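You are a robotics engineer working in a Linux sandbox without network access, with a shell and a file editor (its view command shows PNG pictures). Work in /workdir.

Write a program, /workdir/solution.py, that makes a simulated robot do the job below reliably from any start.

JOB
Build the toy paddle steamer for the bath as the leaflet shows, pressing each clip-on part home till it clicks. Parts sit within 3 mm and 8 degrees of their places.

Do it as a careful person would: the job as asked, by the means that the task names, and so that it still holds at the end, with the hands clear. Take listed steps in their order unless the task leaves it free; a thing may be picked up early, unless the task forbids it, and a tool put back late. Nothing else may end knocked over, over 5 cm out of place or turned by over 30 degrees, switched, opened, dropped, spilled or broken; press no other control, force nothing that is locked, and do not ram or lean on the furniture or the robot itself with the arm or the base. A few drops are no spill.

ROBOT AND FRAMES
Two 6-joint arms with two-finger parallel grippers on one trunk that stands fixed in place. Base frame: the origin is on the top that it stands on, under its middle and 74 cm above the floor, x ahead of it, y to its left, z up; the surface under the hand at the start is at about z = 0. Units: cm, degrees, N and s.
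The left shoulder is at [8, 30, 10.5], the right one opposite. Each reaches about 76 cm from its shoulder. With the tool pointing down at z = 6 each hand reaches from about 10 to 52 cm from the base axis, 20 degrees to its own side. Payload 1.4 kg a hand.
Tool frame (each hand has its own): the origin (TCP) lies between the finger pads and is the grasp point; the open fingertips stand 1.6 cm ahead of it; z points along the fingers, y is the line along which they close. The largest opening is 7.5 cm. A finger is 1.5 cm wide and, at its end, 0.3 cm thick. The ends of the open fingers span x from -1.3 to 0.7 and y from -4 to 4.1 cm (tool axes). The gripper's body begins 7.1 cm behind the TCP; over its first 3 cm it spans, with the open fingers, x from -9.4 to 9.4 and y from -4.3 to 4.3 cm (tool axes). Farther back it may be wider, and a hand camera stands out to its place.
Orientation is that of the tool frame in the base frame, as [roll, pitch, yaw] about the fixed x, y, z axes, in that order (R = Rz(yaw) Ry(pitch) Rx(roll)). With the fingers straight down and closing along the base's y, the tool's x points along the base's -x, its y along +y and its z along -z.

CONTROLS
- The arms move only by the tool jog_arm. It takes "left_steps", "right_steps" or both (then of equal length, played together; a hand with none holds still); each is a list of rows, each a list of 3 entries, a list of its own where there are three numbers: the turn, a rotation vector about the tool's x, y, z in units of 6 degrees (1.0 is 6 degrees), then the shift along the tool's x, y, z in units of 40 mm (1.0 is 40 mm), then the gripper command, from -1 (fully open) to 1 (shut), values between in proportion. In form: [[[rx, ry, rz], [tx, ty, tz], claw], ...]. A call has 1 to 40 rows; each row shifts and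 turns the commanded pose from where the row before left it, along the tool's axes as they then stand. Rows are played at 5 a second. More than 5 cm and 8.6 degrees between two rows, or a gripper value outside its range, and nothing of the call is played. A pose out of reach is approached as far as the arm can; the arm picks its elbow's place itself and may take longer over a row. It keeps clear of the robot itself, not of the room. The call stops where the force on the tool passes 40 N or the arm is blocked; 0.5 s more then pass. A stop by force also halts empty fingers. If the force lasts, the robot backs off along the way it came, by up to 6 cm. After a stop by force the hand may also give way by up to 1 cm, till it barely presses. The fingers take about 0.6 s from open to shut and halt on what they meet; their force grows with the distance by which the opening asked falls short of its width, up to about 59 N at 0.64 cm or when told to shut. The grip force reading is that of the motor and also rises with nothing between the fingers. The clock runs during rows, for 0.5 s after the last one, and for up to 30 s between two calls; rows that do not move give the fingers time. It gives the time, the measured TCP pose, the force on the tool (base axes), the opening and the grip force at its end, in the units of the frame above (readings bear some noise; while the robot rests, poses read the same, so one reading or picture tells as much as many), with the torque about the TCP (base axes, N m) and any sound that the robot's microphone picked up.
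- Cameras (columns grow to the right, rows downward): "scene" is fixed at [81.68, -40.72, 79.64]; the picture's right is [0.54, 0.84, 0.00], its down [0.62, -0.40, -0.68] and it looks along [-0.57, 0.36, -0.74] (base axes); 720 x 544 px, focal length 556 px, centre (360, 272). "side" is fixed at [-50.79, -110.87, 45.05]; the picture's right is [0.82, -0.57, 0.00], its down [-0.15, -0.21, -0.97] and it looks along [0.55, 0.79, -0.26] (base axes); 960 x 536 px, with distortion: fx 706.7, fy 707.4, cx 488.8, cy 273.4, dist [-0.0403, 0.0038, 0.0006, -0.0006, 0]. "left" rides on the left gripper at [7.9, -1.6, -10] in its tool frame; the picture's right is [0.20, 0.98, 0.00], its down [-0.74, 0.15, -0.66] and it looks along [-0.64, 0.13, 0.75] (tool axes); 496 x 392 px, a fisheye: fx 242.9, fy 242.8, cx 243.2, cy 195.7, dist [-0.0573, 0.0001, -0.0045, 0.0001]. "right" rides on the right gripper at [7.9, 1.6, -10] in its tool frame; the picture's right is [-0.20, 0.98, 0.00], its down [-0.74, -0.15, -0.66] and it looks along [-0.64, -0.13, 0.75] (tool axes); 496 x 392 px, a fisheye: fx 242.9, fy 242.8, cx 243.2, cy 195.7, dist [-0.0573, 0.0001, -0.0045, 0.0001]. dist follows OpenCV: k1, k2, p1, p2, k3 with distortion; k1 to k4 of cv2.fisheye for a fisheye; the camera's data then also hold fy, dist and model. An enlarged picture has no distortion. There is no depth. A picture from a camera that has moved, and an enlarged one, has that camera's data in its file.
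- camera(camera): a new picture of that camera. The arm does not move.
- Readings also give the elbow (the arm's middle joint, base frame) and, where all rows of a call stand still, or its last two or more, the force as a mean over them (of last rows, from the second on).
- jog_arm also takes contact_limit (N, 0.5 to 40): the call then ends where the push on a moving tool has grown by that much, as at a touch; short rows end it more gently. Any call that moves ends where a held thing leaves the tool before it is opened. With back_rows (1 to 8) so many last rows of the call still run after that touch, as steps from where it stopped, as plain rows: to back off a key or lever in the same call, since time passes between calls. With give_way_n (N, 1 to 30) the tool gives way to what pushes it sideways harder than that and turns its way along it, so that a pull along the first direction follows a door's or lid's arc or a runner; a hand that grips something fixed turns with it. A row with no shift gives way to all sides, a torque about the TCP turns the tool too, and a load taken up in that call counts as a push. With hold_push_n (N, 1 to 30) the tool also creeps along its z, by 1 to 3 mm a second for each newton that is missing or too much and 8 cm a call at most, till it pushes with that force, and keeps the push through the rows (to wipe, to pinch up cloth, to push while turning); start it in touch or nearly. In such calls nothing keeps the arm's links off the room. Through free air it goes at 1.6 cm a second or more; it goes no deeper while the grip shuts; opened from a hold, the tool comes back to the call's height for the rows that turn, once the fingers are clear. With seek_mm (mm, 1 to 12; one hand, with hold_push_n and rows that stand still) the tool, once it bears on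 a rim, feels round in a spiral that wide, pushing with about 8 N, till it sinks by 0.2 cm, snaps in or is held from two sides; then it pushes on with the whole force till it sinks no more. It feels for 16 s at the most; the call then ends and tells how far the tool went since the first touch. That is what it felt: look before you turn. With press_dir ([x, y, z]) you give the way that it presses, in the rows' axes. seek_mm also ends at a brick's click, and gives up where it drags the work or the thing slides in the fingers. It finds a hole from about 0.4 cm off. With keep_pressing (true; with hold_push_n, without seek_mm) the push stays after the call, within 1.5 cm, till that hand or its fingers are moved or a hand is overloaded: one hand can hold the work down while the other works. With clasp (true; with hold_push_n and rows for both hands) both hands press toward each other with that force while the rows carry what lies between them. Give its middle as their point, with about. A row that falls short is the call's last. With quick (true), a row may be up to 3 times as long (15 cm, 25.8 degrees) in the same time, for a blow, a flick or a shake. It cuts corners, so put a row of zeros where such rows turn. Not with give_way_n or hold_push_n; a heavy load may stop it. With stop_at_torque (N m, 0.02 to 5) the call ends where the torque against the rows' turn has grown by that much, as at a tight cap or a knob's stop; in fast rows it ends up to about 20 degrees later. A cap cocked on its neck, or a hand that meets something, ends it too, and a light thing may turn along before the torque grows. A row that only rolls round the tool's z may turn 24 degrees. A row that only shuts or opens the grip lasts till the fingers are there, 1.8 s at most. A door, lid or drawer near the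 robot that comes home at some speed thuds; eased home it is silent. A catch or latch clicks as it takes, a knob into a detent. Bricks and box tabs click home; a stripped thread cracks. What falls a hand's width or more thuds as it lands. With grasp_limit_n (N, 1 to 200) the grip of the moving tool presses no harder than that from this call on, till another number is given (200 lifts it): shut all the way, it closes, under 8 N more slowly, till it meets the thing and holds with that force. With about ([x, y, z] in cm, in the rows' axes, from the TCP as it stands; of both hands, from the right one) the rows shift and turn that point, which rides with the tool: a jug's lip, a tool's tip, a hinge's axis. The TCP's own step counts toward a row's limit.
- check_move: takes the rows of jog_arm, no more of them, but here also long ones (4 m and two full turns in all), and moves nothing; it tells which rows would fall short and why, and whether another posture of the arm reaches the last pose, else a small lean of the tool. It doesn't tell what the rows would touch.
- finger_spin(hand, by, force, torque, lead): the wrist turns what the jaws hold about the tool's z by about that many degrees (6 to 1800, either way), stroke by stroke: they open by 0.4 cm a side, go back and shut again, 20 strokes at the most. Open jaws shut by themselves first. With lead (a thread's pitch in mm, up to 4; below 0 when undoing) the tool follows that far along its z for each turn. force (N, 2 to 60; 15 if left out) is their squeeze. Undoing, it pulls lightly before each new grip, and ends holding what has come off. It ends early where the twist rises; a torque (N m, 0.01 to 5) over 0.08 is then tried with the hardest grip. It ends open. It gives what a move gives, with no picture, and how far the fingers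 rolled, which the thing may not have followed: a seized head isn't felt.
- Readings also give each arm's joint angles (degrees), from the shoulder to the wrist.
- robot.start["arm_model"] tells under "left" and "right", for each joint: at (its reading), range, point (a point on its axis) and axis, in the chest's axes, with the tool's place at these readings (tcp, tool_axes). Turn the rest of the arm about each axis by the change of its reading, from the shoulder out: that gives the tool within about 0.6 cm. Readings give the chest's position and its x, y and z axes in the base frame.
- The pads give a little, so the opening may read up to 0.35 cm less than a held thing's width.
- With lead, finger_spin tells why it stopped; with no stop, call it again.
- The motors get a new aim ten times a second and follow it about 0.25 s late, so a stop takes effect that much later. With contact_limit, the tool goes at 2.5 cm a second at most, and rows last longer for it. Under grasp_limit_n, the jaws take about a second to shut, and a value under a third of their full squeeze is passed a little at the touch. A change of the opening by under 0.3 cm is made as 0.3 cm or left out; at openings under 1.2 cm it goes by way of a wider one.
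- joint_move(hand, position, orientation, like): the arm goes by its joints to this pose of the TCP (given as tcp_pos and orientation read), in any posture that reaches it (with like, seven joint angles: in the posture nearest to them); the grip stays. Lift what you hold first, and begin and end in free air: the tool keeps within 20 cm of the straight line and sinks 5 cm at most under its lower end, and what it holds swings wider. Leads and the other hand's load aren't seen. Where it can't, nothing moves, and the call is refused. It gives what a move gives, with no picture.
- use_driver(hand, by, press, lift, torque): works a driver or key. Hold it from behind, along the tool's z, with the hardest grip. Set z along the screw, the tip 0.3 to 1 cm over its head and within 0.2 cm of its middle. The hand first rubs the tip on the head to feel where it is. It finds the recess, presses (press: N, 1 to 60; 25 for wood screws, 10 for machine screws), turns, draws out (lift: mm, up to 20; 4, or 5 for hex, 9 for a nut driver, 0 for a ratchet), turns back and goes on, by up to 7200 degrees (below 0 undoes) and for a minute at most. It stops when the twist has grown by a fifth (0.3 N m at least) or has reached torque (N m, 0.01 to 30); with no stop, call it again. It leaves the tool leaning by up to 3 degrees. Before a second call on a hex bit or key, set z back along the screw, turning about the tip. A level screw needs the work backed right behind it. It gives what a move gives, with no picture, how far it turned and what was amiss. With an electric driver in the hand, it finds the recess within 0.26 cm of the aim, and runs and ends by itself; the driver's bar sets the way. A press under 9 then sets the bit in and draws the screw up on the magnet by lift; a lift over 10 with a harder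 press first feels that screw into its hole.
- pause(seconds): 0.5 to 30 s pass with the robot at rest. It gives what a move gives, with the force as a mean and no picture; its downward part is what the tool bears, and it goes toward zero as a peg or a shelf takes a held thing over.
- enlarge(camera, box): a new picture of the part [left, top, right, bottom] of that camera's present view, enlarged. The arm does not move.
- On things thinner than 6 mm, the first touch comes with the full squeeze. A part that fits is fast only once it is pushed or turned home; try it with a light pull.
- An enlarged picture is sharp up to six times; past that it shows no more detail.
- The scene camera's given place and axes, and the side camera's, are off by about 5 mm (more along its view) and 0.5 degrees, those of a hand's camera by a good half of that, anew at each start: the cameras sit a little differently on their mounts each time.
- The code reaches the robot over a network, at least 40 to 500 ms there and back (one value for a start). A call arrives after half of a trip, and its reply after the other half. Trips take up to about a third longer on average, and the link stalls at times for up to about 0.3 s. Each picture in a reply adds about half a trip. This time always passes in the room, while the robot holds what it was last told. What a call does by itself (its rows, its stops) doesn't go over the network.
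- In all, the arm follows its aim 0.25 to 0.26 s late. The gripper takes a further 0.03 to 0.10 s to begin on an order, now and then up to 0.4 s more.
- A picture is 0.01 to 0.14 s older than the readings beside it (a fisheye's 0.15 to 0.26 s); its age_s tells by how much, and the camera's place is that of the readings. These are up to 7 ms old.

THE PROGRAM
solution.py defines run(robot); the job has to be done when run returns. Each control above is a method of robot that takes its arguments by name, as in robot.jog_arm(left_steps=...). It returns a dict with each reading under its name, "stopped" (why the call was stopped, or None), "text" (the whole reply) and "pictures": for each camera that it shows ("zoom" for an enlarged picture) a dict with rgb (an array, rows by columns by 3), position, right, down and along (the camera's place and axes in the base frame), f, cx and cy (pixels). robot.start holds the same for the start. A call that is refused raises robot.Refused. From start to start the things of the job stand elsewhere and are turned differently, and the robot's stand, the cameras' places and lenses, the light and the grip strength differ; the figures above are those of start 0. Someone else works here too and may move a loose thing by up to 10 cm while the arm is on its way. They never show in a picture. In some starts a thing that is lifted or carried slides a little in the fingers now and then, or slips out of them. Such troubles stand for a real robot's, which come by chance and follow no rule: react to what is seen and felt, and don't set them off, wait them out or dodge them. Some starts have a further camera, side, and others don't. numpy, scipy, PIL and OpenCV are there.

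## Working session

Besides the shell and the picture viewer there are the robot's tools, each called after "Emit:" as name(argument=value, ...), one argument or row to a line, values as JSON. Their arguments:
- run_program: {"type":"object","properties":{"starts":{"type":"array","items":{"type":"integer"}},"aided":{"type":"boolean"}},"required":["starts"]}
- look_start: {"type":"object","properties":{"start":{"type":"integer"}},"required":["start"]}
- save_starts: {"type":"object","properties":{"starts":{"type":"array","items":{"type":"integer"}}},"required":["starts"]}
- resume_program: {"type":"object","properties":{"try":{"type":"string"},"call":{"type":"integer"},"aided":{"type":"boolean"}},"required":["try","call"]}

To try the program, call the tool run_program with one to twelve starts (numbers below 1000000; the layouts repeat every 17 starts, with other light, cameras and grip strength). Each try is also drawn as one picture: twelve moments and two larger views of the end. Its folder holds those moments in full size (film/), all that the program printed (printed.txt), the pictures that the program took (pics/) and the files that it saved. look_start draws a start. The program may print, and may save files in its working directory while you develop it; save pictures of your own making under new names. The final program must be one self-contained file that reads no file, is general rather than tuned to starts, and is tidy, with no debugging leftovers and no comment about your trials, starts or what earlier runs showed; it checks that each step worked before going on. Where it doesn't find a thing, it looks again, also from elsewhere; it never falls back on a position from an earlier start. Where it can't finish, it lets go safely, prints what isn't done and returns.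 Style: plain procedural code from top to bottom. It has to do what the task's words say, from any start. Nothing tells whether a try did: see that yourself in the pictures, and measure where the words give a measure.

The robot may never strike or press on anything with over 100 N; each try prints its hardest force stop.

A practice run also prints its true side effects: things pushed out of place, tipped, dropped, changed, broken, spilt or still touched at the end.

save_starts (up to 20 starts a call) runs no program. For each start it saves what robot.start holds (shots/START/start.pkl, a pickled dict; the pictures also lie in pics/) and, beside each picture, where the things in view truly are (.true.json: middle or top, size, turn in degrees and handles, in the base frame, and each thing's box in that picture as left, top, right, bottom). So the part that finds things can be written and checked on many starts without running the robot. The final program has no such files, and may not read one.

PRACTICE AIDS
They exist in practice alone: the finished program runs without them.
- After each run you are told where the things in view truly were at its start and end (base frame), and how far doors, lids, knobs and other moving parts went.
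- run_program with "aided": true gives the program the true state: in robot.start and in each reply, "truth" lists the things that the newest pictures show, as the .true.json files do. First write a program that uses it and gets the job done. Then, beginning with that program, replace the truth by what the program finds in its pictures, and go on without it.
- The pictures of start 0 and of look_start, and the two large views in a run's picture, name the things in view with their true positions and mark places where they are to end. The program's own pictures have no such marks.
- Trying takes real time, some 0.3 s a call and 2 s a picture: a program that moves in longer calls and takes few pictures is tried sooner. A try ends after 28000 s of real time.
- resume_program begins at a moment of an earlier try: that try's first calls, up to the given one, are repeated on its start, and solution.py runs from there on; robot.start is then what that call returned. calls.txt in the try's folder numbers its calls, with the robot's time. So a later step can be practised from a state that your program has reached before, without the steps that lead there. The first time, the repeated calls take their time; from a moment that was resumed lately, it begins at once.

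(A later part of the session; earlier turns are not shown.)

```bash
cd /workdir; cat p/30_fit.py p/35_search.py
```

```text
# ---------------------------------------------------------------- fitting shapes to pictures

OPPONENT = np.array([[0.577, 0.577, 0.577], [1.06, -1.06, 0], [0.61, 0.61, -1.22]], np.float32)


def make_view(picture, camera=None):
    """A pinhole picture, ready for fitting, with its camera's pose."""
    if camera is None:
        camera = given_camera(picture)
    rgb = cv2.GaussianBlur(picture["rgb"].astype(np.float32), (0, 0), 0.7)
    return dict(T=camera, f=picture["f"], c=np.array([picture["cx"], picture["cy"]]) - 0.5, image=rgb @ OPPONENT.T,
                size=np.array(rgb.shape[1::-1]))


def given_camera(picture):
    u, _, vt = np.linalg.svd(np.array([picture["right"], picture["down"], picture["along"]]).T)
    return pose(u @ vt, picture["position"])


def pixels(view, X):
    """Where points in the camera's frame fall in the picture."""
    return view["f"] * X[..., :2] / np.maximum(X[..., 2:], 0.3) + view["c"]


def project(view, points):
    return pixels(view, apply(inv(view["T"]), points))


def rays(view, uv):
    uv = np.asarray(uv, float)
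    return np.concatenate([(uv - view["c"]) / view["f"], np.ones(uv.shape[:-1] + (1,))], -1)


def in_picture(view, uv, margin=2):
    return ((uv > margin) & (uv < view["size"] - 1 - margin)).all(-1)


def cast(view, bodies, uv):
    """The depth, colour and normal of what the bodies (mesh, pose) show at the pixels uv."""
    n = len(uv)
    depth, colour, normal = np.full(n, 1e3), np.full(n, -1), np.zeros((n, 3))
    to_camera, ray = inv(view["T"]), rays(view, uv)
    for shape, T in bodies if n else ():
        M = to_camera @ T
        centre = apply(M, shape["middle"])
        near = np.flatnonzero(norm(np.cross(unit(ray), centre)) < shape["radius"])
        if not len(near) or centre[2] < -shape["radius"]:
            continue
        X, N = apply(M, shape["V"]), shape["N"] @ M[:3, :3].T
        offset = (N * X[shape["F"][:, 0]]).sum(1)
        faces = np.flatnonzero((offset < 0) & (X[shape["F"], 2].max(1) > 0.3))
        corners = X[shape["F"][faces]]
        flat = pixels(view, corners)
        cut = corners[:, :, 2].min(1, keepdims=True) < 0.3
        low = np.where(cut, -1e6, flat.min(1)).astype(np.float32)
        high = np.where(cut, 1e6, flat.max(1)).astype(np.float32)
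        u, v = uv[near].astype(np.float32).T[:, :, None]
        i, j = np.nonzero((u >= low[:, 0]) & (u <= high[:, 0]) & (v >= low[:, 1]) & (v <= high[:, 1]))
        i = near[i]
        hit = (np.einsum("nkc,nc->nk", np.cross(corners, corners[:, [1, 2, 0]])[j], ray[i]) <= 0).all(1)
        i, j = i[hit], faces[j[hit]]
        z = offset[j] / np.minimum((N[j] * ray[i]).sum(1), -1e-12)
        np.minimum.at(depth, i, z)
        first = z <= depth[i]
        colour[i[first]], normal[i[first]] = shape["C"][j[first]], N[j[first]]
    return depth, colour, normal


def edge_points(view, bodies, others, count):
    """About count points on the visible edges of the bodies, which the others may hide."""
    to_camera, ends, names = inv(view["T"]), [], []
    for k, (shape, T) in enumerate(bodies):
        M = to_camera @ T
        facing = (shape["N"] * (shape["V"][shape["F"][:, 0]] - inv(M)[:3, 3])).sum(1) < 0
        a, b = facing[shape["EF"]].T
        chosen = np.flatnonzero((a != b) | (a & shape["sharp"]))
        ends.append(apply(M, shape["V"][shape["E"][chosen]]))
        names.append(np.c_[np.full(len(chosen), k), chosen])
    ends, names = np.vstack(ends), np.vstack(names)
    length = norm(ends[:, 1] - ends[:, 0])
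    step = view["f"] * length / np.maximum(ends[:, :, 2].mean(1), 5.0)
    total = np.r_[0, np.cumsum(step)]
    at = np.arange(1.0, total[-1], 2.0)
    e = np.searchsorted(total, at) - 1
    t = (at - total[e]) / step[e]
    X = ends[e, 0] + t[:, None] * (ends[e, 1] - ends[e, 0])
    seen = np.flatnonzero(in_picture(view, pixels(view, X)) & (X[:, 2] > 2))
    seen = seen[np.unique(np.linspace(0, len(seen) - 1, min(len(seen), int(1.5 * count))).astype(int))]
    e, t, X = e[seen], t[seen], X[seen]
    uv = pixels(view, X)
    along = pixels(view, X + 0.01 * unit(ends[e, 1] - ends[e, 0])) - uv
    across = unit(along)[:, ::-1] * [1, -1]
    sides = cast(view, list(bodies) + list(others), np.vstack([uv - 0.04 * across, uv + 0.04 * across]))
    depth, colour, normal = (s.reshape((2, len(uv)) + s.shape[1:]) for s in sides)
    outline = (np.abs(depth[0] - depth[1]) > 0.1) | (colour[0] != colour[1])
    keep = ((np.abs(depth.min(0) - X[:, 2]) < 0.04) & (outline | ((normal[0] * normal[1]).sum(1) < 0.94))
            & (norm(along) * X[:, 2] > 0.002 * view["f"]))
    return dict(X=apply(view["T"], X[keep]), uv=uv[keep], across=across[keep], colour=colour.T[keep],
                behind=(depth > X[:, 2] + 0.1).T[keep], border=(colour[0] != colour[1])[keep], name=names[e[keep]],
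                t=t[keep])


def sample(image, uv):
    uv = uv.astype(np.float32)
    return cv2.remap(image, uv[..., 0], uv[..., 1], cv2.INTER_LINEAR, borderMode=cv2.BORDER_REPLICATE)


def edge_peaks(view, points, reach):
    """The steps in colour on a line across each edge point: their offsets in pixels and their strengths, 0 to 1."""
    offsets = np.arange(-reach - 2, reach + 3)
    line = points["uv"][:, None] + offsets[:, None] * points["across"][:, None]
    along = 1.5 * points["across"][:, None, ::-1] * [1, -1]
    profile = sum(sample(view["image"], line + k * along) for k in (-1, 0, 1)) / 3
    slope = norm(profile[:, 2:] - profile[:, :-2]) / 2
    a, b, c = slope[:, :-2], slope[:, 1:-1], slope[:, 2:]
    contrast = b / (0.012 * profile[:, 2:-2, 0] + 1.5)
    strength = np.where((b > a) & (b >= c) & in_picture(view, line[:, 2:-2]), contrast ** 2 / (contrast ** 2 + 4), 0)
    strength *= 0.25 + 0.75 * b / (b.max(1, keepdims=True) + 1e-6)
    where = offsets[2:-2] + 0.5 * (a - c) / np.minimum(a - 2 * b + c, -1e-6)
    best = np.argsort(-strength, 1)[:, :4]
    return np.take_along_axis(where, best, 1), np.take_along_axis(strength, best, 1)


def sensitivity(view, points, pivot):
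    """How far each edge point moves across its edge, in pixels, for a turn about the pivot and a shift."""
    X, n = apply(inv(view["T"]), points["X"]), points["across"]
    g = (view["f"] / X[:, 2:] * np.c_[n, -(n * X[:, :2]).sum(1) / X[:, 2]]) @ view["T"][:3, :3].T
    return np.c_[np.cross(points["X"] - pivot, g), g]


def spread(turn, move):
    """The information matrix of a pose known to within these degrees and cm."""
    return np.diag(np.r_[np.radians(np.broadcast_to(turn, 3)), np.broadcast_to(move, 3)] ** -2.0)


def match(J, where, strength, d, sigma):
    """Soft pairing of model edges with steps in the picture: the weight and the aim of each edge point."""
    w = strength * np.exp(-0.5 * ((where - (J @ d)[:, None]) / sigma[:, None]) ** 2)
    total = w.sum(1)
    return total / (total + 0.12), (w * where).sum(1) / (total + 1e-12)


def fit(views, pieces, T, prior, reach, others=(), pivot=None, mean=None, count=300, rounds=3):
    """Fits a body of pieces (mesh, pose in the body) to the views, from T on, searching reach cm round its edges.

    The prior is the information matrix of the pose mean (else T), taken about the body's point pivot.
    """
    pivot = apply(pieces[0][1], pieces[0][0]["middle"]) if pivot is None else pivot
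    mean = T if mean is None else mean
    result = dict(T=T, support=0.0, points=0, data=0 * prior, each=[0.0] * len(views))
    for k in range(rounds):
        centre, rows = apply(T, pivot), []
        for i, view in enumerate(views):
            points = edge_points(view, [(shape, T @ M) for shape, M in pieces], others, count)
            if len(points["uv"]) >= 8:
                scale = view["f"] / np.median(apply(inv(view["T"]), points["X"])[:, 2])
                px = int(np.clip(reach * scale / 2.5 ** k, 3, 40))
                rows.append((sensitivity(view, points, centre), *edge_peaks(view, points, px),
                             np.full(len(points["uv"]), px), np.full(len(points["uv"]), i), points["border"]))
        if not rows:
            break
        J, where, strength, px, index, border = (np.concatenate(column) for column in zip(*rows))
        off, d = difference(T, mean, pivot), np.zeros(6)
        for share in (0.6, 0.45, 0.33, 0.25, 0.18, 0.13, 0.1):
            sigma = np.maximum(share * px, 0.8)
            w, aim = match(J, where, strength, d, sigma)
            JW = J.T * (w / sigma ** 2)
            information = JW @ J + prior
            d = np.linalg.solve(information, JW @ aim - prior @ off)
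        T = nudge(T, d, centre)
        w = match(J, where, strength, d, np.full(len(J), 0.8))[0]
        worth = np.where(border, 1.0, 0.4)
        result = dict(T=T, support=w @ worth / worth.sum(), points=len(w), data=JW @ J,
                      each=[(w * worth)[index == i].sum() / (worth[index == i].sum() + 1e-9)
                            for i in range(len(views))])
    return result


def slide(view, bodies, others, reach, count=150):
    """The shift across the line of sight, of reach cm at most, that lays the bodies' edges best on the picture's."""
    points = edge_points(view, bodies, others, count)
    if len(points["uv"]) < 8:
        return np.zeros(3)
    scale = view["f"] / np.median(apply(inv(view["T"]), points["X"])[:, 2])
    k = min(1.0, 12 / (reach * scale))
    gx, gy = edge_field(cv2.resize(view["image"], None, fx=k, fy=k, interpolation=cv2.INTER_AREA))
    grid = np.stack(np.meshgrid(*[np.arange(-12, 13) * reach * scale * k / 12] * 2), -1).reshape(-1, 2)
    uv = ((points["uv"] + 0.5) * k - 0.5)[:, None] + grid
    double = (points["across"] @ [1, 1j]) ** 2
    score = np.maximum(sample(gx, uv) * double.real[:, None] + sample(gy, uv) * double.imag[:, None], 0).mean(0)
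    best = np.argmax(score * (1 - 0.15 * (norm(grid) / (reach * scale * k)) ** 2))
    return view["T"][:3, :2] @ grid[best] / (k * scale)


def edge_field(image):
    """The picture's edges as vectors at twice their normals' angle, up to 1 long."""
    dx, dy = cv2.Sobel(image, -1, 1, 0, scale=0.125), cv2.Sobel(image, -1, 0, 1, scale=0.125)
    xx, yy, xy = (dx * dx).sum(2), (dy * dy).sum(2), (dx * dy).sum(2)
    scale = xx + yy + (0.025 * image[:, :, 0] + 2.5) ** 2
    return (xx - yy) / scale, 2 * xy / scale


# ---------------------------------------------------------------- finding parts in pictures

# hue, its tolerance and the least saturation of each coloured material
HUES = dict(blue=(218, 16, 0.35), green=(132, 24, 0.25), red=(359, 11, 0.4), tan=(39, 11, 0.27), cream=(50, 14, 0.22),
            brown=(20, 10, 0.33), yellow=(48, 9, 0.5), teal=(180, 17, 0.35), orange=(25, 9, 0.55),
            purple=(275, 24, 0.2), wood=(30, 10, 0.27))


def rise(x, middle, width):
    return 0.5 + 0.5 * np.tanh((x - middle) / width)


def likeness(image, colour):
    """How much each pixel looks like the material, 0 to 1."""
    rgb = np.clip(image @ np.linalg.inv(OPPONENT).T, 0, 255).reshape(-1, image.shape[-2], 3)
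    hue, saturation, value = np.moveaxis(cv2.cvtColor(rgb, cv2.COLOR_RGB2HSV).reshape(image.shape), -1, 0)
    saturation = saturation * value / (value + 8)
    if colour in HUES:
        middle, width, least = HUES[colour]
        return rise(-np.abs((hue - middle + 180) % 360 - 180), -width, 0.4 * width) * rise(saturation, least, 0.07)
    if colour in ("black", "glass", "none", "hand"):
        return rise(-value, -75, 25) * rise(-saturation * value, -30, 12)
    return rise(-saturation, -0.3, 0.07) * rise(value, 110 if colour == "white" else 35, 40 if colour == "white" else 15)


def looking(direction):
    """Camera axes with z along the direction."""
    return turn_between([0, 0, 1], unit(direction))


def aimed(view, point, scale, half):
    """The view turned toward a point, at scale pixels per cm there and half pixels to each side."""
    to = point - view["T"][:3, 3]
    T = pose(view["T"][:3, :3] @ looking(to @ view["T"][:3, :3]), view["T"][:3, 3])
    new = dict(T=T, f=scale * norm(to), c=np.array([half, half], float), size=np.array([2 * half + 1] * 2))
    over = int(np.clip(np.ceil(view["f"] / new["f"]), 1, 4))
    fine = (np.arange((2 * half + 1) * over) + 0.5) / over - 0.5
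    uv = pixels(view, rays(new, np.stack(np.meshgrid(fine, fine), -1)) @ (view["T"][:3, :3].T @ T[:3, :3]).T)
    new["image"] = cv2.resize(sample(view["image"], uv), tuple(new["size"]), interpolation=cv2.INTER_AREA)
    return new


def body_points(view, bodies, others, count):
    """A grid of pixels on the bodies, with the colour that each should show."""
    corners = np.vstack([project(view, apply(T, shape["V"])) for shape, T in bodies])
    low, high = np.maximum(corners.min(0), 0), np.minimum(corners.max(0), view["size"] - 1)
    if (high <= low).any():
        return np.zeros((0, 2)), np.zeros(0, int)
    step = np.sqrt(np.prod(high - low) / count)
    uv = np.stack(np.meshgrid(*[np.arange(a + 0.43 * step, b, step) for a, b in zip(low, high)]), -1).reshape(-1, 2)
    depth, colour, _ = cast(view, bodies, uv)
    keep = (colour >= 0) & (depth <= cast(view, others, uv)[0])
    return uv[keep], colour[keep]


def beyond(points, distance):
    """Pixels just outside the outline, with the colour just inside it."""
    outline = points["behind"].any(1) & points["border"]
    side = points["behind"][outline, 1].astype(int)
    uv = points["uv"][outline] + distance * (2 * side[:, None] - 1) * points["across"][outline]
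    return uv, points["colour"][outline][np.arange(len(side)), 1 - side]


TEMPLATE_RADIUS = 18
TEMPLATES = {}


def templates(kind):
    """The part's edges and colours as seen from all round: (axes, pixels, edge angles, colours, weights) each."""
    if kind not in TEMPLATES:
        shape, TEMPLATES[kind] = SHAPES[kind], []
        k = np.arange(160) + 0.5
        z, a = 1 - k / 80, k * 2.39996
        directions = np.c_[np.sqrt(1 - z * z) * np.cos(a), np.sqrt(1 - z * z) * np.sin(a), z]
        if kind in ROUND:
            directions = np.array([ry(a)[:, 2] for a in range(5, 180, 10)])
        elif kind == "shaft":
            directions = np.array([rx(a)[:, 2] for a in range(-85, 5, 10)])
        for direction in directions:
            axes, far = looking(direction), 40.0
            view = dict(T=pose(axes, shape["middle"] - far * direction), f=4 * TEMPLATE_RADIUS * far / shape["radius"],
                        c=np.array([200.0, 200.0]), size=np.array([401, 401]))
            edges = edge_points(view, [(shape, HERE)], (), 120)
            groups = [(edges["uv"], np.angle(edges["across"] @ [1, 1j]), np.where(edges["border"], 1, 0.4), 48, 0.6)]
            for (uv, colour), count, weight in ((body_points(view, [(shape, HERE)], (), 120), 24, 0.3),
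                                                (beyond(edges, 10), 16, -0.15)):
                groups.append((uv, colour, np.ones(len(uv)), count, weight))
            chosen = []
            for uv, what, worth, count, weight in groups:
                pick = np.linspace(0, len(uv) - 1, count).astype(int)
                chosen.append(((uv[pick] - 200) / 4 @ [1, 1j], what[pick], weight * worth[pick] / worth[pick].sum()))
            at, what, weight = zip(*chosen)
            TEMPLATES[kind].append((axes, np.concatenate(at), what[0], np.concatenate(what[1:]), np.concatenate(weight)))
    return TEMPLATES[kind]


def guesses(view, kind, point, radius, allowed, number):
    """The poses within radius of the point that match the picture best, coarsely."""
    shape = SHAPES[kind]
    scale = TEMPLATE_RADIUS / shape["radius"]
    reach = int(np.ceil(radius * scale / 2)) * 2
    half = reach + TEMPLATE_RADIUS + 6
    small = aimed(view, point, scale, half)
    gx, gy = edge_field(small["image"])
    maps = [cv2.GaussianBlur(cv2.dilate(np.maximum(gx * np.cos(a) + gy * np.sin(a), 0), np.ones((2, 2))), (0, 0), 0.8)
            for a in np.arange(12) * np.pi / 6]
    colours = np.unique(shape["C"])
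    maps = np.array(maps + [likeness(small["image"], COLOURS[c]) for c in colours], np.float32)
    side = 2 * half + 1
    grid = np.stack(np.meshgrid(*[np.arange(-reach, reach + 1, 2)] * 2), -1).reshape(-1, 2)
    grid = grid[norm(grid) <= reach + 1]
    offsets, found = (grid[:, 1] + half) * side + grid[:, 0] + half, []
    spins = np.arange(0, 360, 12)
    turns = np.array([small["T"][:3, :3] @ rz(a) for a in spins])
    for axes, at, angles, colour, weight in templates(kind):
        R = turns @ axes.T
        use = np.flatnonzero(allowed(R))
        if len(use):
            a = np.radians(spins[use])[:, None]
            xy = at * np.exp(1j * a)
            channel = np.c_[np.round((angles + a) * 12 / np.pi).astype(int) % 12,
                            np.tile(12 + np.searchsorted(colours, colour), (len(use), 1))]
            index = (channel * side + np.round(xy.imag).astype(int)) * side + np.round(xy.real).astype(int)
            score = weight.astype(np.float32) @ maps.ravel()[index[:, :, None] + offsets]
            found += zip(score.max(1), R[use], grid[score.argmax(1)])
    chosen = []
    for score, R, uv in sorted(found, key=lambda f: -f[0])[:40 * number]:
        middle = apply(small["T"], rays(small, uv + half) * norm(point - small["T"][:3, 3]))
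        T = pose(R, middle - R @ shape["middle"])
        if len(chosen) < number and not any(alike(kind, T, other, 0.3 * shape["radius"], 22) for other in chosen):
            chosen.append(T)
    return chosen


def symmetries(kind):
    """The turns about a part's middle that leave its look as it is; round parts may also spin freely."""
    half_turns = [rz(0), rz(180)]
    if kind == "ballast":
        return [rz(a) @ rx(b) for a in range(0, 360, 90) for b in (0, 180)]
    if kind == "shaft":
        return [R @ ry(a) for R in half_turns for a in range(0, 360, 30)]
    if kind in ("ring", "barrel"):
        return [rx(0), rx(180)]
    return half_turns if kind in ("motor", "knob", "guard", "wheelhouse") else half_turns[:1]


SYMMETRIES = {kind: np.array(symmetries(kind), float) for kind in SHAPES}


def nearest_twin(kind, T, other):
    """Of the poses that look like T, the one that is turned most like the other."""
    options = T[:3, :3] @ SYMMETRIES[kind]
    if kind in ROUND:
        R = options[np.argmax(options[:, :, 2] @ other[:3, 2])]
        R = turn_between(other[:3, 2], R[:, 2]) @ other[:3, :3]
    else:
        R = options[np.argmax((options * other[:3, :3]).sum((1, 2)))]
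    return pose(R, apply(T, SHAPES[kind]["middle"]) - R @ SHAPES[kind]["middle"])


def alike(kind, A, B, move, turn):
    middle = SHAPES[kind]["middle"]
    return (norm(apply(A, middle) - apply(B, middle)) < move
            and angle(nearest_twin(kind, A, B)[:3, :3] @ B[:3, :3].T) < turn)


def colour_match(view, shape, T, others):
    """The share of the part's pixels that have its colour, less a little for that colour just outside it."""
    def share(uv, colour):
        inside = in_picture(view, uv, 0)
        if inside.sum() < 4:
            return 0.0
        seen, colour = sample(view["image"], uv[inside][None]), colour[inside]
        return sum(likeness(seen[:, colour == c], COLOURS[c]).sum() for c in np.unique(colour)) / len(colour)

    distance = 0.2 * view["f"] / norm(apply(T, shape["middle"]) - view["T"][:3, 3])
    outside = beyond(edge_points(view, [(shape, T)], others, 60), distance)
    return share(*body_points(view, [(shape, T)], others, 150)), share(*outside)


def search(view, kind, point, radius, allowed, others=(), depth=1.0, number=8):
    """The best fit of a part within radius of the point, whose distance from the camera is known to within depth."""
    shape, found = SHAPES[kind], []
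    sight = looking(point - view["T"][:3, 3])
    prior = spread(25, 1)
    prior[3:, 3:] = sight @ np.diag(np.array([1.0, 1.0, depth]) ** -2.0) @ sight.T
    for T in guesses(view, kind, point, radius, allowed, number):
        result = fit([view], [(shape, HERE)], T, prior, 0.25 * shape["radius"], others, count=100, rounds=2)
        found.append((result["support"], result["T"], T))
    best = []
    for _, T, mean in sorted(found, key=lambda f: -f[0])[:(number + 1) // 2]:
        result = fit([view], [(shape, HERE)], T, prior, 0.12 * shape["radius"], others, mean=mean, count=200)
        inside, outside = colour_match(view, shape, result["T"], others)
        plain = kind in ("ballast", "cabin", "mast")
        result["colour"] = inside
        result["score"] = result["support"] * (0.4 + 0.6 * inside) * (1 if plain else 1 - 0.4 * outside)
        best.append(result)
    return max(best, key=lambda r: r["score"], default=dict(score=0.0, support=0.0, points=0, T=None))
```

```bash
cd /workdir; cat p/40_arm.py p/45_room.py p/50_look.py
```

```text
# ---------------------------------------------------------------- the arms

# A posture holds the angles of the base, shoulder and elbow and of the wrist's pitch, sway and roll.
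SIDE = dict(left=1, right=-1)
LOWEST = np.array([-140, -80, -70, -87, -87, -117])
HIGHEST = np.array([140, 115, 82, 87, 87, 117])
LINKS = np.array([(0, 0, 0), (2, 0, 0), (0, 0, 26.4), (24.5, 0, 6), (7.4, 0, 0), (0, 0, 0)])
AXES = (2, 1, 1, 1, 2, 0)
TOOL = pose(ry(90), (16.63, 0, -4.4))
WIDEST = 7.5

# The errors of an arm's readings: joint offsets, the shoulder's pose, a part that passes as the arm moves on,
# and the pose of the camera's mount about the fingertips. Turns are in radians.
OFFSETS, FOOT, PASSING, MOUNT = (slice(k, k + 6) for k in range(0, 24, 6))
DOUBT = np.r_[[0.04] * 6, [0.01] * 3, 2.5, 2.5, 0.2, [0.0025] * 3, [0.06] * 3, [0.006] * 3, [0.05] * 3]


def chain(q):
    """The frames of the six joints and of the tool, seen from the shoulder, for one posture or many."""
    q, T, frames = np.radians(q), HERE, []
    for j, axis in enumerate(AXES):
        a, b = (axis + 1) % 3, (axis + 2) % 3
        M = np.zeros(q.shape[:-1] + (4, 4)) + pose(None, LINKS[j])
        M[..., a, a] = M[..., b, b] = np.cos(q[..., j])
        M[..., b, a] = np.sin(q[..., j])
        M[..., a, b] = -M[..., b, a]
        T = T @ M
        frames.append(T)
    return np.stack(frames + [T @ TOOL], -3)


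def solve(T):
    """The postures that put the tool at the poses T, seen from the shoulder; they pass a limit where none does."""
    R = T[..., :3, :3] @ TOOL[:3, :3].T
    x, y, z = np.moveaxis(T[..., :3, 3] - R @ TOOL[:3, 3], -1, 0)
    base = np.arctan2(y, x)
    c, s = np.cos(base)[..., None], np.sin(base)[..., None]
    ahead, aside = c * R[..., 0, :] + s * R[..., 1, :], c * R[..., 1, :] - s * R[..., 0, :]
    pitch = np.arctan2(-R[..., 2, 0], ahead[..., 0])
    u, v = np.hypot(x, y) - LINKS[1, 0] - LINKS[4, 0] * np.cos(pitch), z + LINKS[4, 0] * np.sin(pitch)
    upper, lower, far = norm(LINKS[2]), norm(LINKS[3]), np.hypot(u, v)
    shoulder = np.arctan2(u, v) - np.arccos(np.clip((upper ** 2 + far ** 2 - lower ** 2) / (2 * upper * far), -1, 1))
    forearm = (np.arctan2(upper * np.cos(shoulder) - v, u - upper * np.sin(shoulder))
               + np.arctan2(LINKS[3, 2], LINKS[3, 0]))
    return np.degrees(np.stack([base, shoulder, forearm - shoulder, pitch - forearm,
                                np.arcsin(np.clip(aside[..., 0], -1, 1)),
                                np.arctan2(-aside[..., 2], aside[..., 1])], -1))


def leeway(q):
    """How far the postures lie inside the joints' limits."""
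    return np.minimum(q - LOWEST, HIGHEST - q).min(-1)


def slip(d):
    return pose(rot(d[:3]), d[3:])


def tool_reading(hand, reply):
    R = Rotation.from_euler("xyz", reply[hand + "_orientation"], degrees=True).as_matrix()
    return pose(R, reply[hand + "_tcp_pos"])


def make_arm(robot, hand):
    lens = robot.start["pictures"][hand]
    arm = dict(robot=robot, hand=hand, shoulder=shift(6, 30 * SIDE[hand], 10.5), errors=np.zeros(24),
               doubt=np.diag(DOUBT ** 2), lens=lens, held=None, located=False, opening=WIDEST,
               camera=inv(tool_reading(hand, robot.start)) @ given_camera(lens))
    read(arm, robot.start)
    arm["aim"] = arm["q"]
    return arm


def read(arm, reply):
    """Takes in the readings of a reply."""
    hand = arm["hand"]
    q = solve(inv(arm["shoulder"]) @ tool_reading(hand, reply))
    keep = np.ones(24)
    keep[PASSING] = np.exp(-norm(q - arm.get("q", q)) / 40)
    arm["errors"] = arm["errors"] * keep
    arm["doubt"] = arm["doubt"] * np.outer(keep, keep) + np.diag((1 - keep ** 2) * DOUBT ** 2)
    arm.update(q=q, gap=reply[hand + "_finger_gap"], force=np.array(reply[hand + "_wrist_force"]), reply=reply)


def frames_of(arm, q=None, errors=None):
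    """Where the joints and the tool truly are, at the present posture or at others."""
    errors = arm["errors"] if errors is None else errors
    frames = arm["shoulder"] @ slip(errors[FOOT]) @ chain((arm["q"] if q is None else q) + np.degrees(errors[OFFSETS]))
    frames[..., 6, :, :] = frames[..., 6, :, :] @ slip(errors[PASSING])
    return frames


def tool(arm, q=None):
    return frames_of(arm, q)[..., 6, :, :]


def mount(arm, errors=None):
    """The camera's pose in the tool's frame."""
    return slip((arm["errors"] if errors is None else errors)[MOUNT]) @ arm["camera"]


def posture(arm, T):
    """The joint readings at which the tool truly is at the poses T."""
    errors = arm["errors"]
    return (solve(inv(arm["shoulder"] @ slip(errors[FOOT])) @ T @ inv(slip(errors[PASSING])))
            - np.degrees(errors[OFFSETS]))


def jacobian(arm, point, q=None):
    """How a point that rides with the tool moves, in cm for each radian of each joint."""
    frames = frames_of(arm, q)[..., :6, :, :]
    axes = np.stack([frames[..., j, :3, axis] for j, axis in enumerate(AXES)], -2)
    return np.swapaxes(np.cross(axes, point[..., None, :] - frames[..., :3, 3]), -1, -2)


def between(a, b, cm, degrees):
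    """Postures from just after a up to b, so close that the tool shifts and turns by no more than this."""
    T = chain(np.linspace(a, b, 9))[:, 6]
    turn = np.degrees(norm(rotvec(np.swapaxes(T[:-1, :3, :3], 1, 2) @ T[1:, :3, :3])))
    count = int(np.ceil(8.2 * max(norm(np.diff(T[:, :3, 3], axis=0)).max() / cm, turn.max() / degrees, 0.01)))
    return np.linspace(a, b, count + 1)[1:]


def jog(arm, postures, opening=None, cm=4.0, degrees=8.0, rest=1, **options):
    """Leads the arm's command through the postures, then holds it for rest rows. Tells whether it got there."""
    arm["opening"] = arm["opening"] if opening is None else float(np.clip(opening, 0, WIDEST))
    path = [arm["aim"]]
    for q in postures:
        path.extend(between(path[-1], np.clip(q, LOWEST - 1, HIGHEST + 1), cm, degrees))
    path += [path[-1]] * rest
    T, claw = chain(np.array(path))[:, 6], 1 - 2 * arm["opening"] / WIDEST
    steps = [inv(a) @ b for a, b in zip(T, T[1:])]
    rows = [[(np.degrees(rotvec(D[:3, :3])) / 6).tolist(), (D[:3, 3] / 4).tolist(), claw] for D in steps]
    for k in range(0, len(rows), 40):
        read(arm, arm["robot"].jog_arm(**{arm["hand"] + "_steps": rows[k:k + 40]}, **options))
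        if arm["reply"]["stopped"]:
            arm["aim"] = arm["q"]
            return False
    arm["aim"] = path[-1]
    return True


# ---------------------------------------------------------------- keeping clear of things

CELL = 0.2
RINGS = np.array([0, 1, 2, 3, 5, 7, 10, 14, 19, 25, 32])
CORNER, CELLS = np.array([-30.0, -85.0]), (525, 850)


@cache
def skin(kind):
    """Points close together all over a shape."""
    shape, chance = SHAPES[kind], np.random.default_rng(0)
    faces = np.repeat(shape["F"], np.ceil(shape["area"] / 0.007).astype(int), 0)
    points = (shape["V"][faces] * chance.dirichlet([1, 1, 1], len(faces))[:, :, None]).sum(1)
    return chance.permutation(np.vstack([points, shape["V"]]))


def cells(corner, shape, points):
    ij = np.clip(((points[..., :2] - corner) / CELL).astype(int), 0, np.array(shape[:2]) - 1)
    return ij[..., 0], ij[..., 1]


def pile(corner, heights, points):
    np.maximum.at(heights, cells(corner, heights.shape, points), points[:, 2].astype(np.float32))


def make_field(corner, heights):
    """For each cell of a height map, the greatest heights within rings of growing size."""
    layers = [heights]
    for k in range(1, RINGS[-1] + 1):
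        heights = cv2.dilate(heights, cv2.getStructuringElement(cv2.MORPH_CROSS if k % 2 else cv2.MORPH_RECT, (3, 3)))
        if k in RINGS:
            layers.append(heights)
    return dict(corner=corner, layers=np.stack(layers, -1))


def clearance(field, centres, radii):
    """The least gap between each set of balls and the things of the field."""
    above = centres[..., 2:].astype(np.float32) - field["layers"][cells(field["corner"], field["layers"].shape, centres)]
    across = (np.r_[0, RINGS[:-1] + 0.5] * CELL).astype(np.float32)
    distance = np.sqrt((np.maximum(above, 0) ** 2 + across ** 2).min(-1)) + np.minimum(above[..., 0], 0)
    return (np.minimum(distance, RINGS[-1] * CELL) - radii).min(-1)


def fixed_heights(world):
    """The height map of the table with the board, the leaflet's stand and the robot's own feet."""
    boat, xy = world["boat"], CORNER + CELL * (np.moveaxis(np.indices(CELLS), 0, -1) + 0.5)
    x, y = np.moveaxis((xy - boat[:2, 3]) @ boat[:2, :2], -1, 0)
    low, high = SHAPES["board"]["V"].min(0), SHAPES["board"]["V"].max(0)
    heights = np.where((x > low[0]) & (x < high[0]) & (y > low[1]) & (y < high[1]), BOARD_TOP, 0).astype(np.float32)
    pile(CORNER, heights, apply(boat, skin("board")))
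    leaflet = (np.abs(x) < 24) & (y > 9.5)
    heights[leaflet] = np.minimum(1.7 * (y[leaflet] - 9), 34)
    left, right = (frames_of(arm)[0, :2, 3] for arm in world["arms"].values())
    across = unit(left - right)
    xy = (xy - (left + right) / 2) @ np.array([(across[1], -across[0]), across]).T + (6, 0)
    for side in SIDE.values():
        heights[(np.abs(xy - (6, 30 * side)) < (4.2, 10.2)).all(-1)] = 2
        heights[norm(xy - (6, 30 * side)) < 5] = 15
    heights[norm(xy) < 5.6] = 12
    heights[(np.abs(xy + (10, 0)) < (13, 3)).all(-1)] = 99
    return heights


def room(world, without=None):
    """The field of all that stands on the table, but for one part."""
    heights = world["ground"].copy()
    for part in world["parts"]:
        if part is not without and part["T"] is not None:
            pile(CORNER, heights, apply(part["T"], skin(part["kind"])))
    return make_field(CORNER, heights)


def own_field(kind, T, floor):
    """The field of one part alone, on a floor of this height."""
    reach = SHAPES[kind]["radius"] + 7
    corner = apply(T, SHAPES[kind]["middle"])[:2] - reach
    heights = np.full((int(2 * reach / CELL),) * 2, floor, np.float32)
    pile(corner, heights, apply(T, skin(kind)))
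    return make_field(corner, heights)


def hand_balls():
    """Balls that fill the hand, fingertips first: x, y, z, radius and the share of the opening that they move by."""
    balls = []
    for below in (0.12, 0.45, 0.85, 1.35, 2.0, 2.8, 3.7, 4.8, 6.0, 7.2):
        z = FINGER[0, 0] - below
        back, front, inner, outer = (np.interp(-z, -FINGER[:, 0], column) for column in FINGER[:, 1:].T)
        r = (outer - inner) / 2
        for x in np.linspace(back + r, front - r, int(np.clip((front - back) / (4 * r) + 1.5, 4, 5))):
            balls += [(x, side * (inner + r), z, r, side / 2) for side in (1, -1)]
    balls += [(-8.9, side * 1.3, -6.6, 1.2, side / 2) for side in (1, -1)]
    balls += [(x, y, -7.7, 1.8, 0) for x in (-8.3, -5.5, -2.7, 0.1) for y in (-3, -1, 1, 3)]
    balls += [(-4.4, 0, z, 3.6, 0) for z in (-11, -14.5)]
    balls += [(x, y, z, r, 0) for x, z, r in ((8.8, -11.2, 2.1), (5.5, -12.5, 1.2), (2, -12.5, 1.2)) for y in (-1.5, 1.5)]
    return np.array(balls)


HAND = hand_balls()


def hand_clearance(field, T, opening, balls=HAND):
    """The clearance of the hand at each of the poses T."""
    local = balls[:, :3] + np.multiply.outer(np.multiply.outer(opening, balls[:, 4]), [0, 1, 0])
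    return clearance(field, local @ np.swapaxes(T[:, :3, :3], 1, 2) + T[:, None, :3, 3], balls[:, 3])


def arm_clearance(field, frames):
    """The clearance of the forearm and wrist from the field, and of the hand from its own upper arm."""
    shoulder, elbow, wrist, hand = (frames[:, j, None, :3, 3] for j in (1, 2, 3, 4))
    balls = np.concatenate([elbow + np.linspace(0, 1, 5)[:, None] * (wrist - elbow), hand], 1)
    T = frames[:, 6]
    ends = np.array([(9, 0, -11), (0, 0, 0), (-8, 0, -7)]) @ np.swapaxes(T[:, :3, :3], 1, 2) + T[:, None, :3, 3]
    share = np.clip(((ends - shoulder) * (elbow - shoulder)).sum(-1, keepdims=True) / norm(LINKS[2]) ** 2, 0, 1)
    return np.minimum(clearance(field, balls, 4.8), norm(ends - shoulder - share * (elbow - shoulder)).min(1) - 7)


def clearance_at(arm, field, q, opening):
    """The clearance of the arm and of what it holds, at each of the postures q."""
    frames = frames_of(arm, q)
    T = frames[:, 6]
    gap = np.minimum(hand_clearance(field, T, opening), arm_clearance(field, frames))
    if arm["held"]:
        kind = arm["held"]["kind"]
        points = apply(arm["held"]["grip"], skin(kind)[:int(80 * SHAPES[kind]["radius"])])
        gap = np.minimum(gap, clearance(field, points @ np.swapaxes(T[:, :3, :3], 1, 2) + T[:, None, :3, 3], 0.1))
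    return gap


def raised(arm, q, height):
    """A posture near q with the tool higher by about this much; the tool leans outward where it has to."""
    for lean in (0, 1, 2, 3):
        T = shift(0, 0, height) @ tool(arm, q)
        T[:3, :3] = rot(-np.radians(lean * height) * frames_of(arm, q)[1, :3, 1]) @ T[:3, :3]
        if leeway(posture(arm, T)) > 0:
            return posture(arm, T)
    return q - [0, 1.3 * height, 0, 0, 0, 0]


def travel(world, arm, goal, opening=None):
    """Takes the arm to a posture by the lowest of some ways that keeps clear of everything."""
    field, start = room(world, arm["held"]), arm["aim"]
    width = arm["gap"] if arm["held"] else max(arm["gap"], opening or 0)
    ends = chain(np.array([start, goal]))[:, 6, :3, 3]
    room_at_ends = clearance_at(arm, field, np.array([start, goal]), width)
    margin = 1.2 if arm["located"] else 1.6
    ways = [[goal]] + [[raised(arm, start, a), raised(arm, goal, b), goal] for a, b in
                       ((2, 2), (5, 2), (2, 5), (5, 5), (10, 5), (5, 10), (10, 10), (16, 16))]
    ways += [[raised(arm, start, h), np.r_[start[0], -15, 15, 45, 0, start[5]], np.r_[goal[0], -15, 15, 45, 0, goal[5]],
              raised(arm, goal, h), goal] for h in (5, 12)]
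    tried = []
    for way in ways:
        q = np.vstack([between(a, b, 0.8, 3) for a, b in zip([start] + way, way)])
        away = norm(chain(q)[:, 6, None, :3, 3] - ends)
        needed = np.minimum(margin, (room_at_ends - 0.3 + 0.25 * away).min(1))
        tried.append(((clearance_at(arm, field, q, width) - needed).min(), way))
        if tried[-1][0] >= 0:
            break
    note("travel", arm["hand"], goal, len(tried), "short %.2f" % max(t[0] for t in tried))  #DEV
    return jog(arm, max(tried, key=lambda t: t[0])[1], opening)


# ---------------------------------------------------------------- looking, and learning where the hands truly are

def jaws(arm):
    """The shapes and poses of the two fingers, the palm and what the hand holds."""
    T = tool(arm)
    held = [(SHAPES[arm["held"]["kind"]], T @ arm["held"]["grip"])] if arm["held"] else []
    return [(finger, T @ shift(0, side * arm["gap"] / 2, 0)) for side, finger in FINGERS.items()] + [(PALM, T)] + held


def bodies(world, without=None):
    """The shapes and poses of the parts whose places are known."""
    return [(SHAPES[part["kind"]], part["T"]) for part in world["parts"] if part["T"] is not None and part is not without]


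def camera(arm):
    return tool(arm) @ mount(arm)


def hand_view(arm, point, radius):
    """An enlarged picture of the hand's camera that shows radius cm round the point."""
    lens, X = arm["lens"], apply(inv(camera(arm)), point)
    size, off = np.array(lens["rgb"].shape[1::-1]), np.arctan2(norm(X[:2]), X[2])
    half = np.clip(lens["f"] * np.arctan(radius / norm(X)), 41, size.min() / 2 - 10)
    middle = [lens["cx"], lens["cy"]] + lens["f"] * off * (1 + lens["dist"][0] * off ** 2) * unit(X[:2])
    middle = np.clip(middle, half + 1, size - half - 1)
    reply = arm["robot"].enlarge(camera=arm["hand"], box=[int(v) for v in np.r_[middle - half, middle + half]])
    return make_view(reply["pictures"]["zoom"], camera(arm))


def find_mount(arm):
    """Finds the camera's place on the hand from the outlines of the open fingers. Tells whether they showed well."""
    view, T = hand_view(arm, apply(tool(arm), [-1, 0, -1]), 8), tool(arm)
    pieces, palm = [(finger, inv(T) @ M) for finger, M in jaws(arm)[:2]], jaws(arm)[2:]
    best = max((fit([view], pieces, T @ shift(*start), spread(0.001, 0.4), reach, palm, np.zeros(3), T, rounds=4)
                for start in ((0, 0, 0), (0.25, 0, -0.3), (-0.25, 0, 0.3)) for reach in (0.4, 0.15)),
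               key=lambda result: result["support"])
    note("mount", arm["hand"], best["support"], (inv(T) @ best["T"])[:3, 3])  #DEV
    show("mount", view, [(f, best["T"] @ M) for f, M in pieces])  #DEV
    if best["support"] > 0.45:
        arm["errors"][MOUNT][3:] -= (inv(T) @ best["T"])[:3, 3]
    return best["support"] > 0.45


def camera_shift(arm, errors, reference, local):
    """How the camera that these errors give lies off a reference pose, and how that changes with each error."""
    def off(e):
        return difference(frames_of(arm, errors=e)[6] @ mount(arm, e), reference, local)

    here = off(errors)
    return here, np.array([off(errors + 1e-5 * step) - here for step in np.eye(24)]).T / 1e-5


def locate(world, arm, view, landmarks, point, start=HERE):
    """Corrects the arm's errors and the view's pose by fitting landmarks near the point. Tells whether they fitted."""
    before, local = arm["errors"], apply(inv(view["T"]), point)
    floor = np.linalg.inv(spread(0.04, 0.015))
    H = camera_shift(arm, before, view["T"], local)[1]
    expected = H @ arm["doubt"] @ H.T + floor
    prior, reach = np.linalg.inv(expected), min(2 * np.sqrt(np.trace(expected[3:, 3:])), 1.2)
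    others = jaws(arm) + [body for body in bodies(world) if not any(body[1] is T for _, T in landmarks)]
    result = dict(support=-1)
    for wide in (reach, 0.5 * reach, 2 * reach):
        if result["support"] < 0.68:
            T = fit([view], landmarks, start, prior, wide, others, point, HERE, 400, 2 + (wide > 0.4))["T"]
            result = max(result, fit([view], landmarks, T, prior, 0.1, others, point, HERE, 700, 1),
                         key=lambda r: r["support"])
    d = difference(result["T"], HERE, point)
    note("locate", arm["hand"], "reach %.2f support %.2f n %d" % (reach, result["support"], result["points"]),  #DEV
         np.degrees(d[:3]), d[3:], "chi %.1f" % (d @ prior @ d))  #DEV
    show("locate", view, [(s, result["T"] @ T) for s, T in landmarks], others)  #DEV
    if result["support"] < 0.55 or result["points"] < 60 or d @ prior @ d > 80:
        return False
    view["T"] = inv(result["T"]) @ view["T"]
    for _ in range(3):
        off, H = camera_shift(arm, arm["errors"], view["T"], local)
        expected = H @ arm["doubt"] @ H.T + floor
        gain = arm["doubt"] @ H.T @ np.linalg.inv(expected)
        arm["errors"] = before + gain @ (H @ (arm["errors"] - before) - off)
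    learnt = expected - np.linalg.inv(np.linalg.inv(expected) + result["data"])
    arm["doubt"] = arm["doubt"] - gain @ learnt @ gain.T
    return True


def at_height(view, uv, z):
    """The points at this height that the pixels show."""
    ray = rays(view, uv) @ view["T"][:3, :3].T
    return view["T"][:3, 3] + ray * (z - view["T"][2, 3]) / np.minimum(ray[..., 2:], -1e-3)


def gaze(arm, point, distance, lean, sway=0, roll=0, aside=0):
    """The posture at which the camera looks at the point from this far, or by some degrees past the fingers."""
    outward = np.degrees(np.arctan2(*(point - arm["shoulder"][:3, 3])[1::-1]))
    R = rz(outward) @ ry(90 - lean) @ rz(sway) @ rx(roll) @ TOOL[:3, :3]
    return posture(arm, pose(R, point - R @ apply(mount(arm), rx(aside) @ [0, 0, distance])))


def all_pixels(view):
    return np.moveaxis(np.indices(view["size"][::-1])[::-1], 0, -1)


def spot_hull(arm):
    """Looks for the hull from where the hand is. Gives the view and the hull's pose in it, or nothing."""
    view = hand_view(arm, apply(camera(arm), [0, 0, 30]), 40)
    X = at_height(view, all_pixels(view), 3)
    blue = likeness(view["image"], "blue") * (np.abs(X[..., :2] - (40, 0)) < (22, 45)).all(-1)
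    point = X[np.unravel_index(cv2.GaussianBlur(blue, (0, 0), 20).argmax(), blue.shape)]
    view = hand_view(arm, point, 22)
    result = search(view, "hull", point, 9, lambda R: R[:, 2, 2] > 0.94, jaws(arm), depth=4)
    note("hull", result["score"], result["support"])  #DEV
    show("hull", view, [(SHAPES["hull"], result["T"])], jaws(arm))  #DEV
    return (view, result["T"]) if result["support"] > 0.6 else None


def landmarks_of(world):
    """The board and the boat as far as it is built."""
    return [(SHAPES[p["kind"]], p["T"]) for p in world["parts"] if p["seated"]] + [(SHAPES["board"], world["boat"])]


def calibrate(world, arm):
    """Finds the hull, and learns the arm's errors by looking at it in several postures. Tells whether that worked."""
    side, mounted, seen = SIDE[arm["hand"]], False, None
    for base, shoulder, roll in ((45, 5, 0), (30, 0, 30), (55, 10, -30), (15, -5, 0), (65, 5, 0), (40, -20, 60)):
        jog(arm, [np.array([-side * base, shoulder, 5 - shoulder / 2, 66, 0, roll])], WIDEST)
        mounted = mounted or find_mount(arm)
        seen = spot_hull(arm)
        if seen:
            view, T = seen
            if world["boat"] is None:
                world["boat"] = pose(turn_between(T[:3, 2], UP) @ T[:3, :3], np.r_[T[:2, 3], BOARD_TOP])
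                world["parts"].append(dict(kind="hull", T=world["boat"].copy(), seated=True))
                world["ground"] = fixed_heights(world)
            if locate(world, arm, view, landmarks_of(world), world["boat"][:3, 3], T @ inv(world["boat"])):
                break
    else:
        return False
    middle, good = apply(world["boat"], [0, 0, 2]), 0
    for distance, lean, sway, roll in ((29, 18, 0, 0), (28, 18, 20, 60), (28, 20, -20, -60), (26, 30, 0, 0),
                                       (26, 20, -20, 25), (26, 20, 20, -25)):
        q = gaze(arm, middle, distance, lean, sway, roll)
        if leeway(q) > 0 and good < 4:
            travel(world, arm, q)
            good += locate(world, arm, hand_view(arm, middle, 18), landmarks_of(world), middle)
            arm["located"] = good >= 2
    note("errors", np.degrees(arm["errors"][:9]), arm["errors"][9:12], np.degrees(arm["errors"][18:21]), arm["errors"][21:])  #DEV
    return arm["located"]
```

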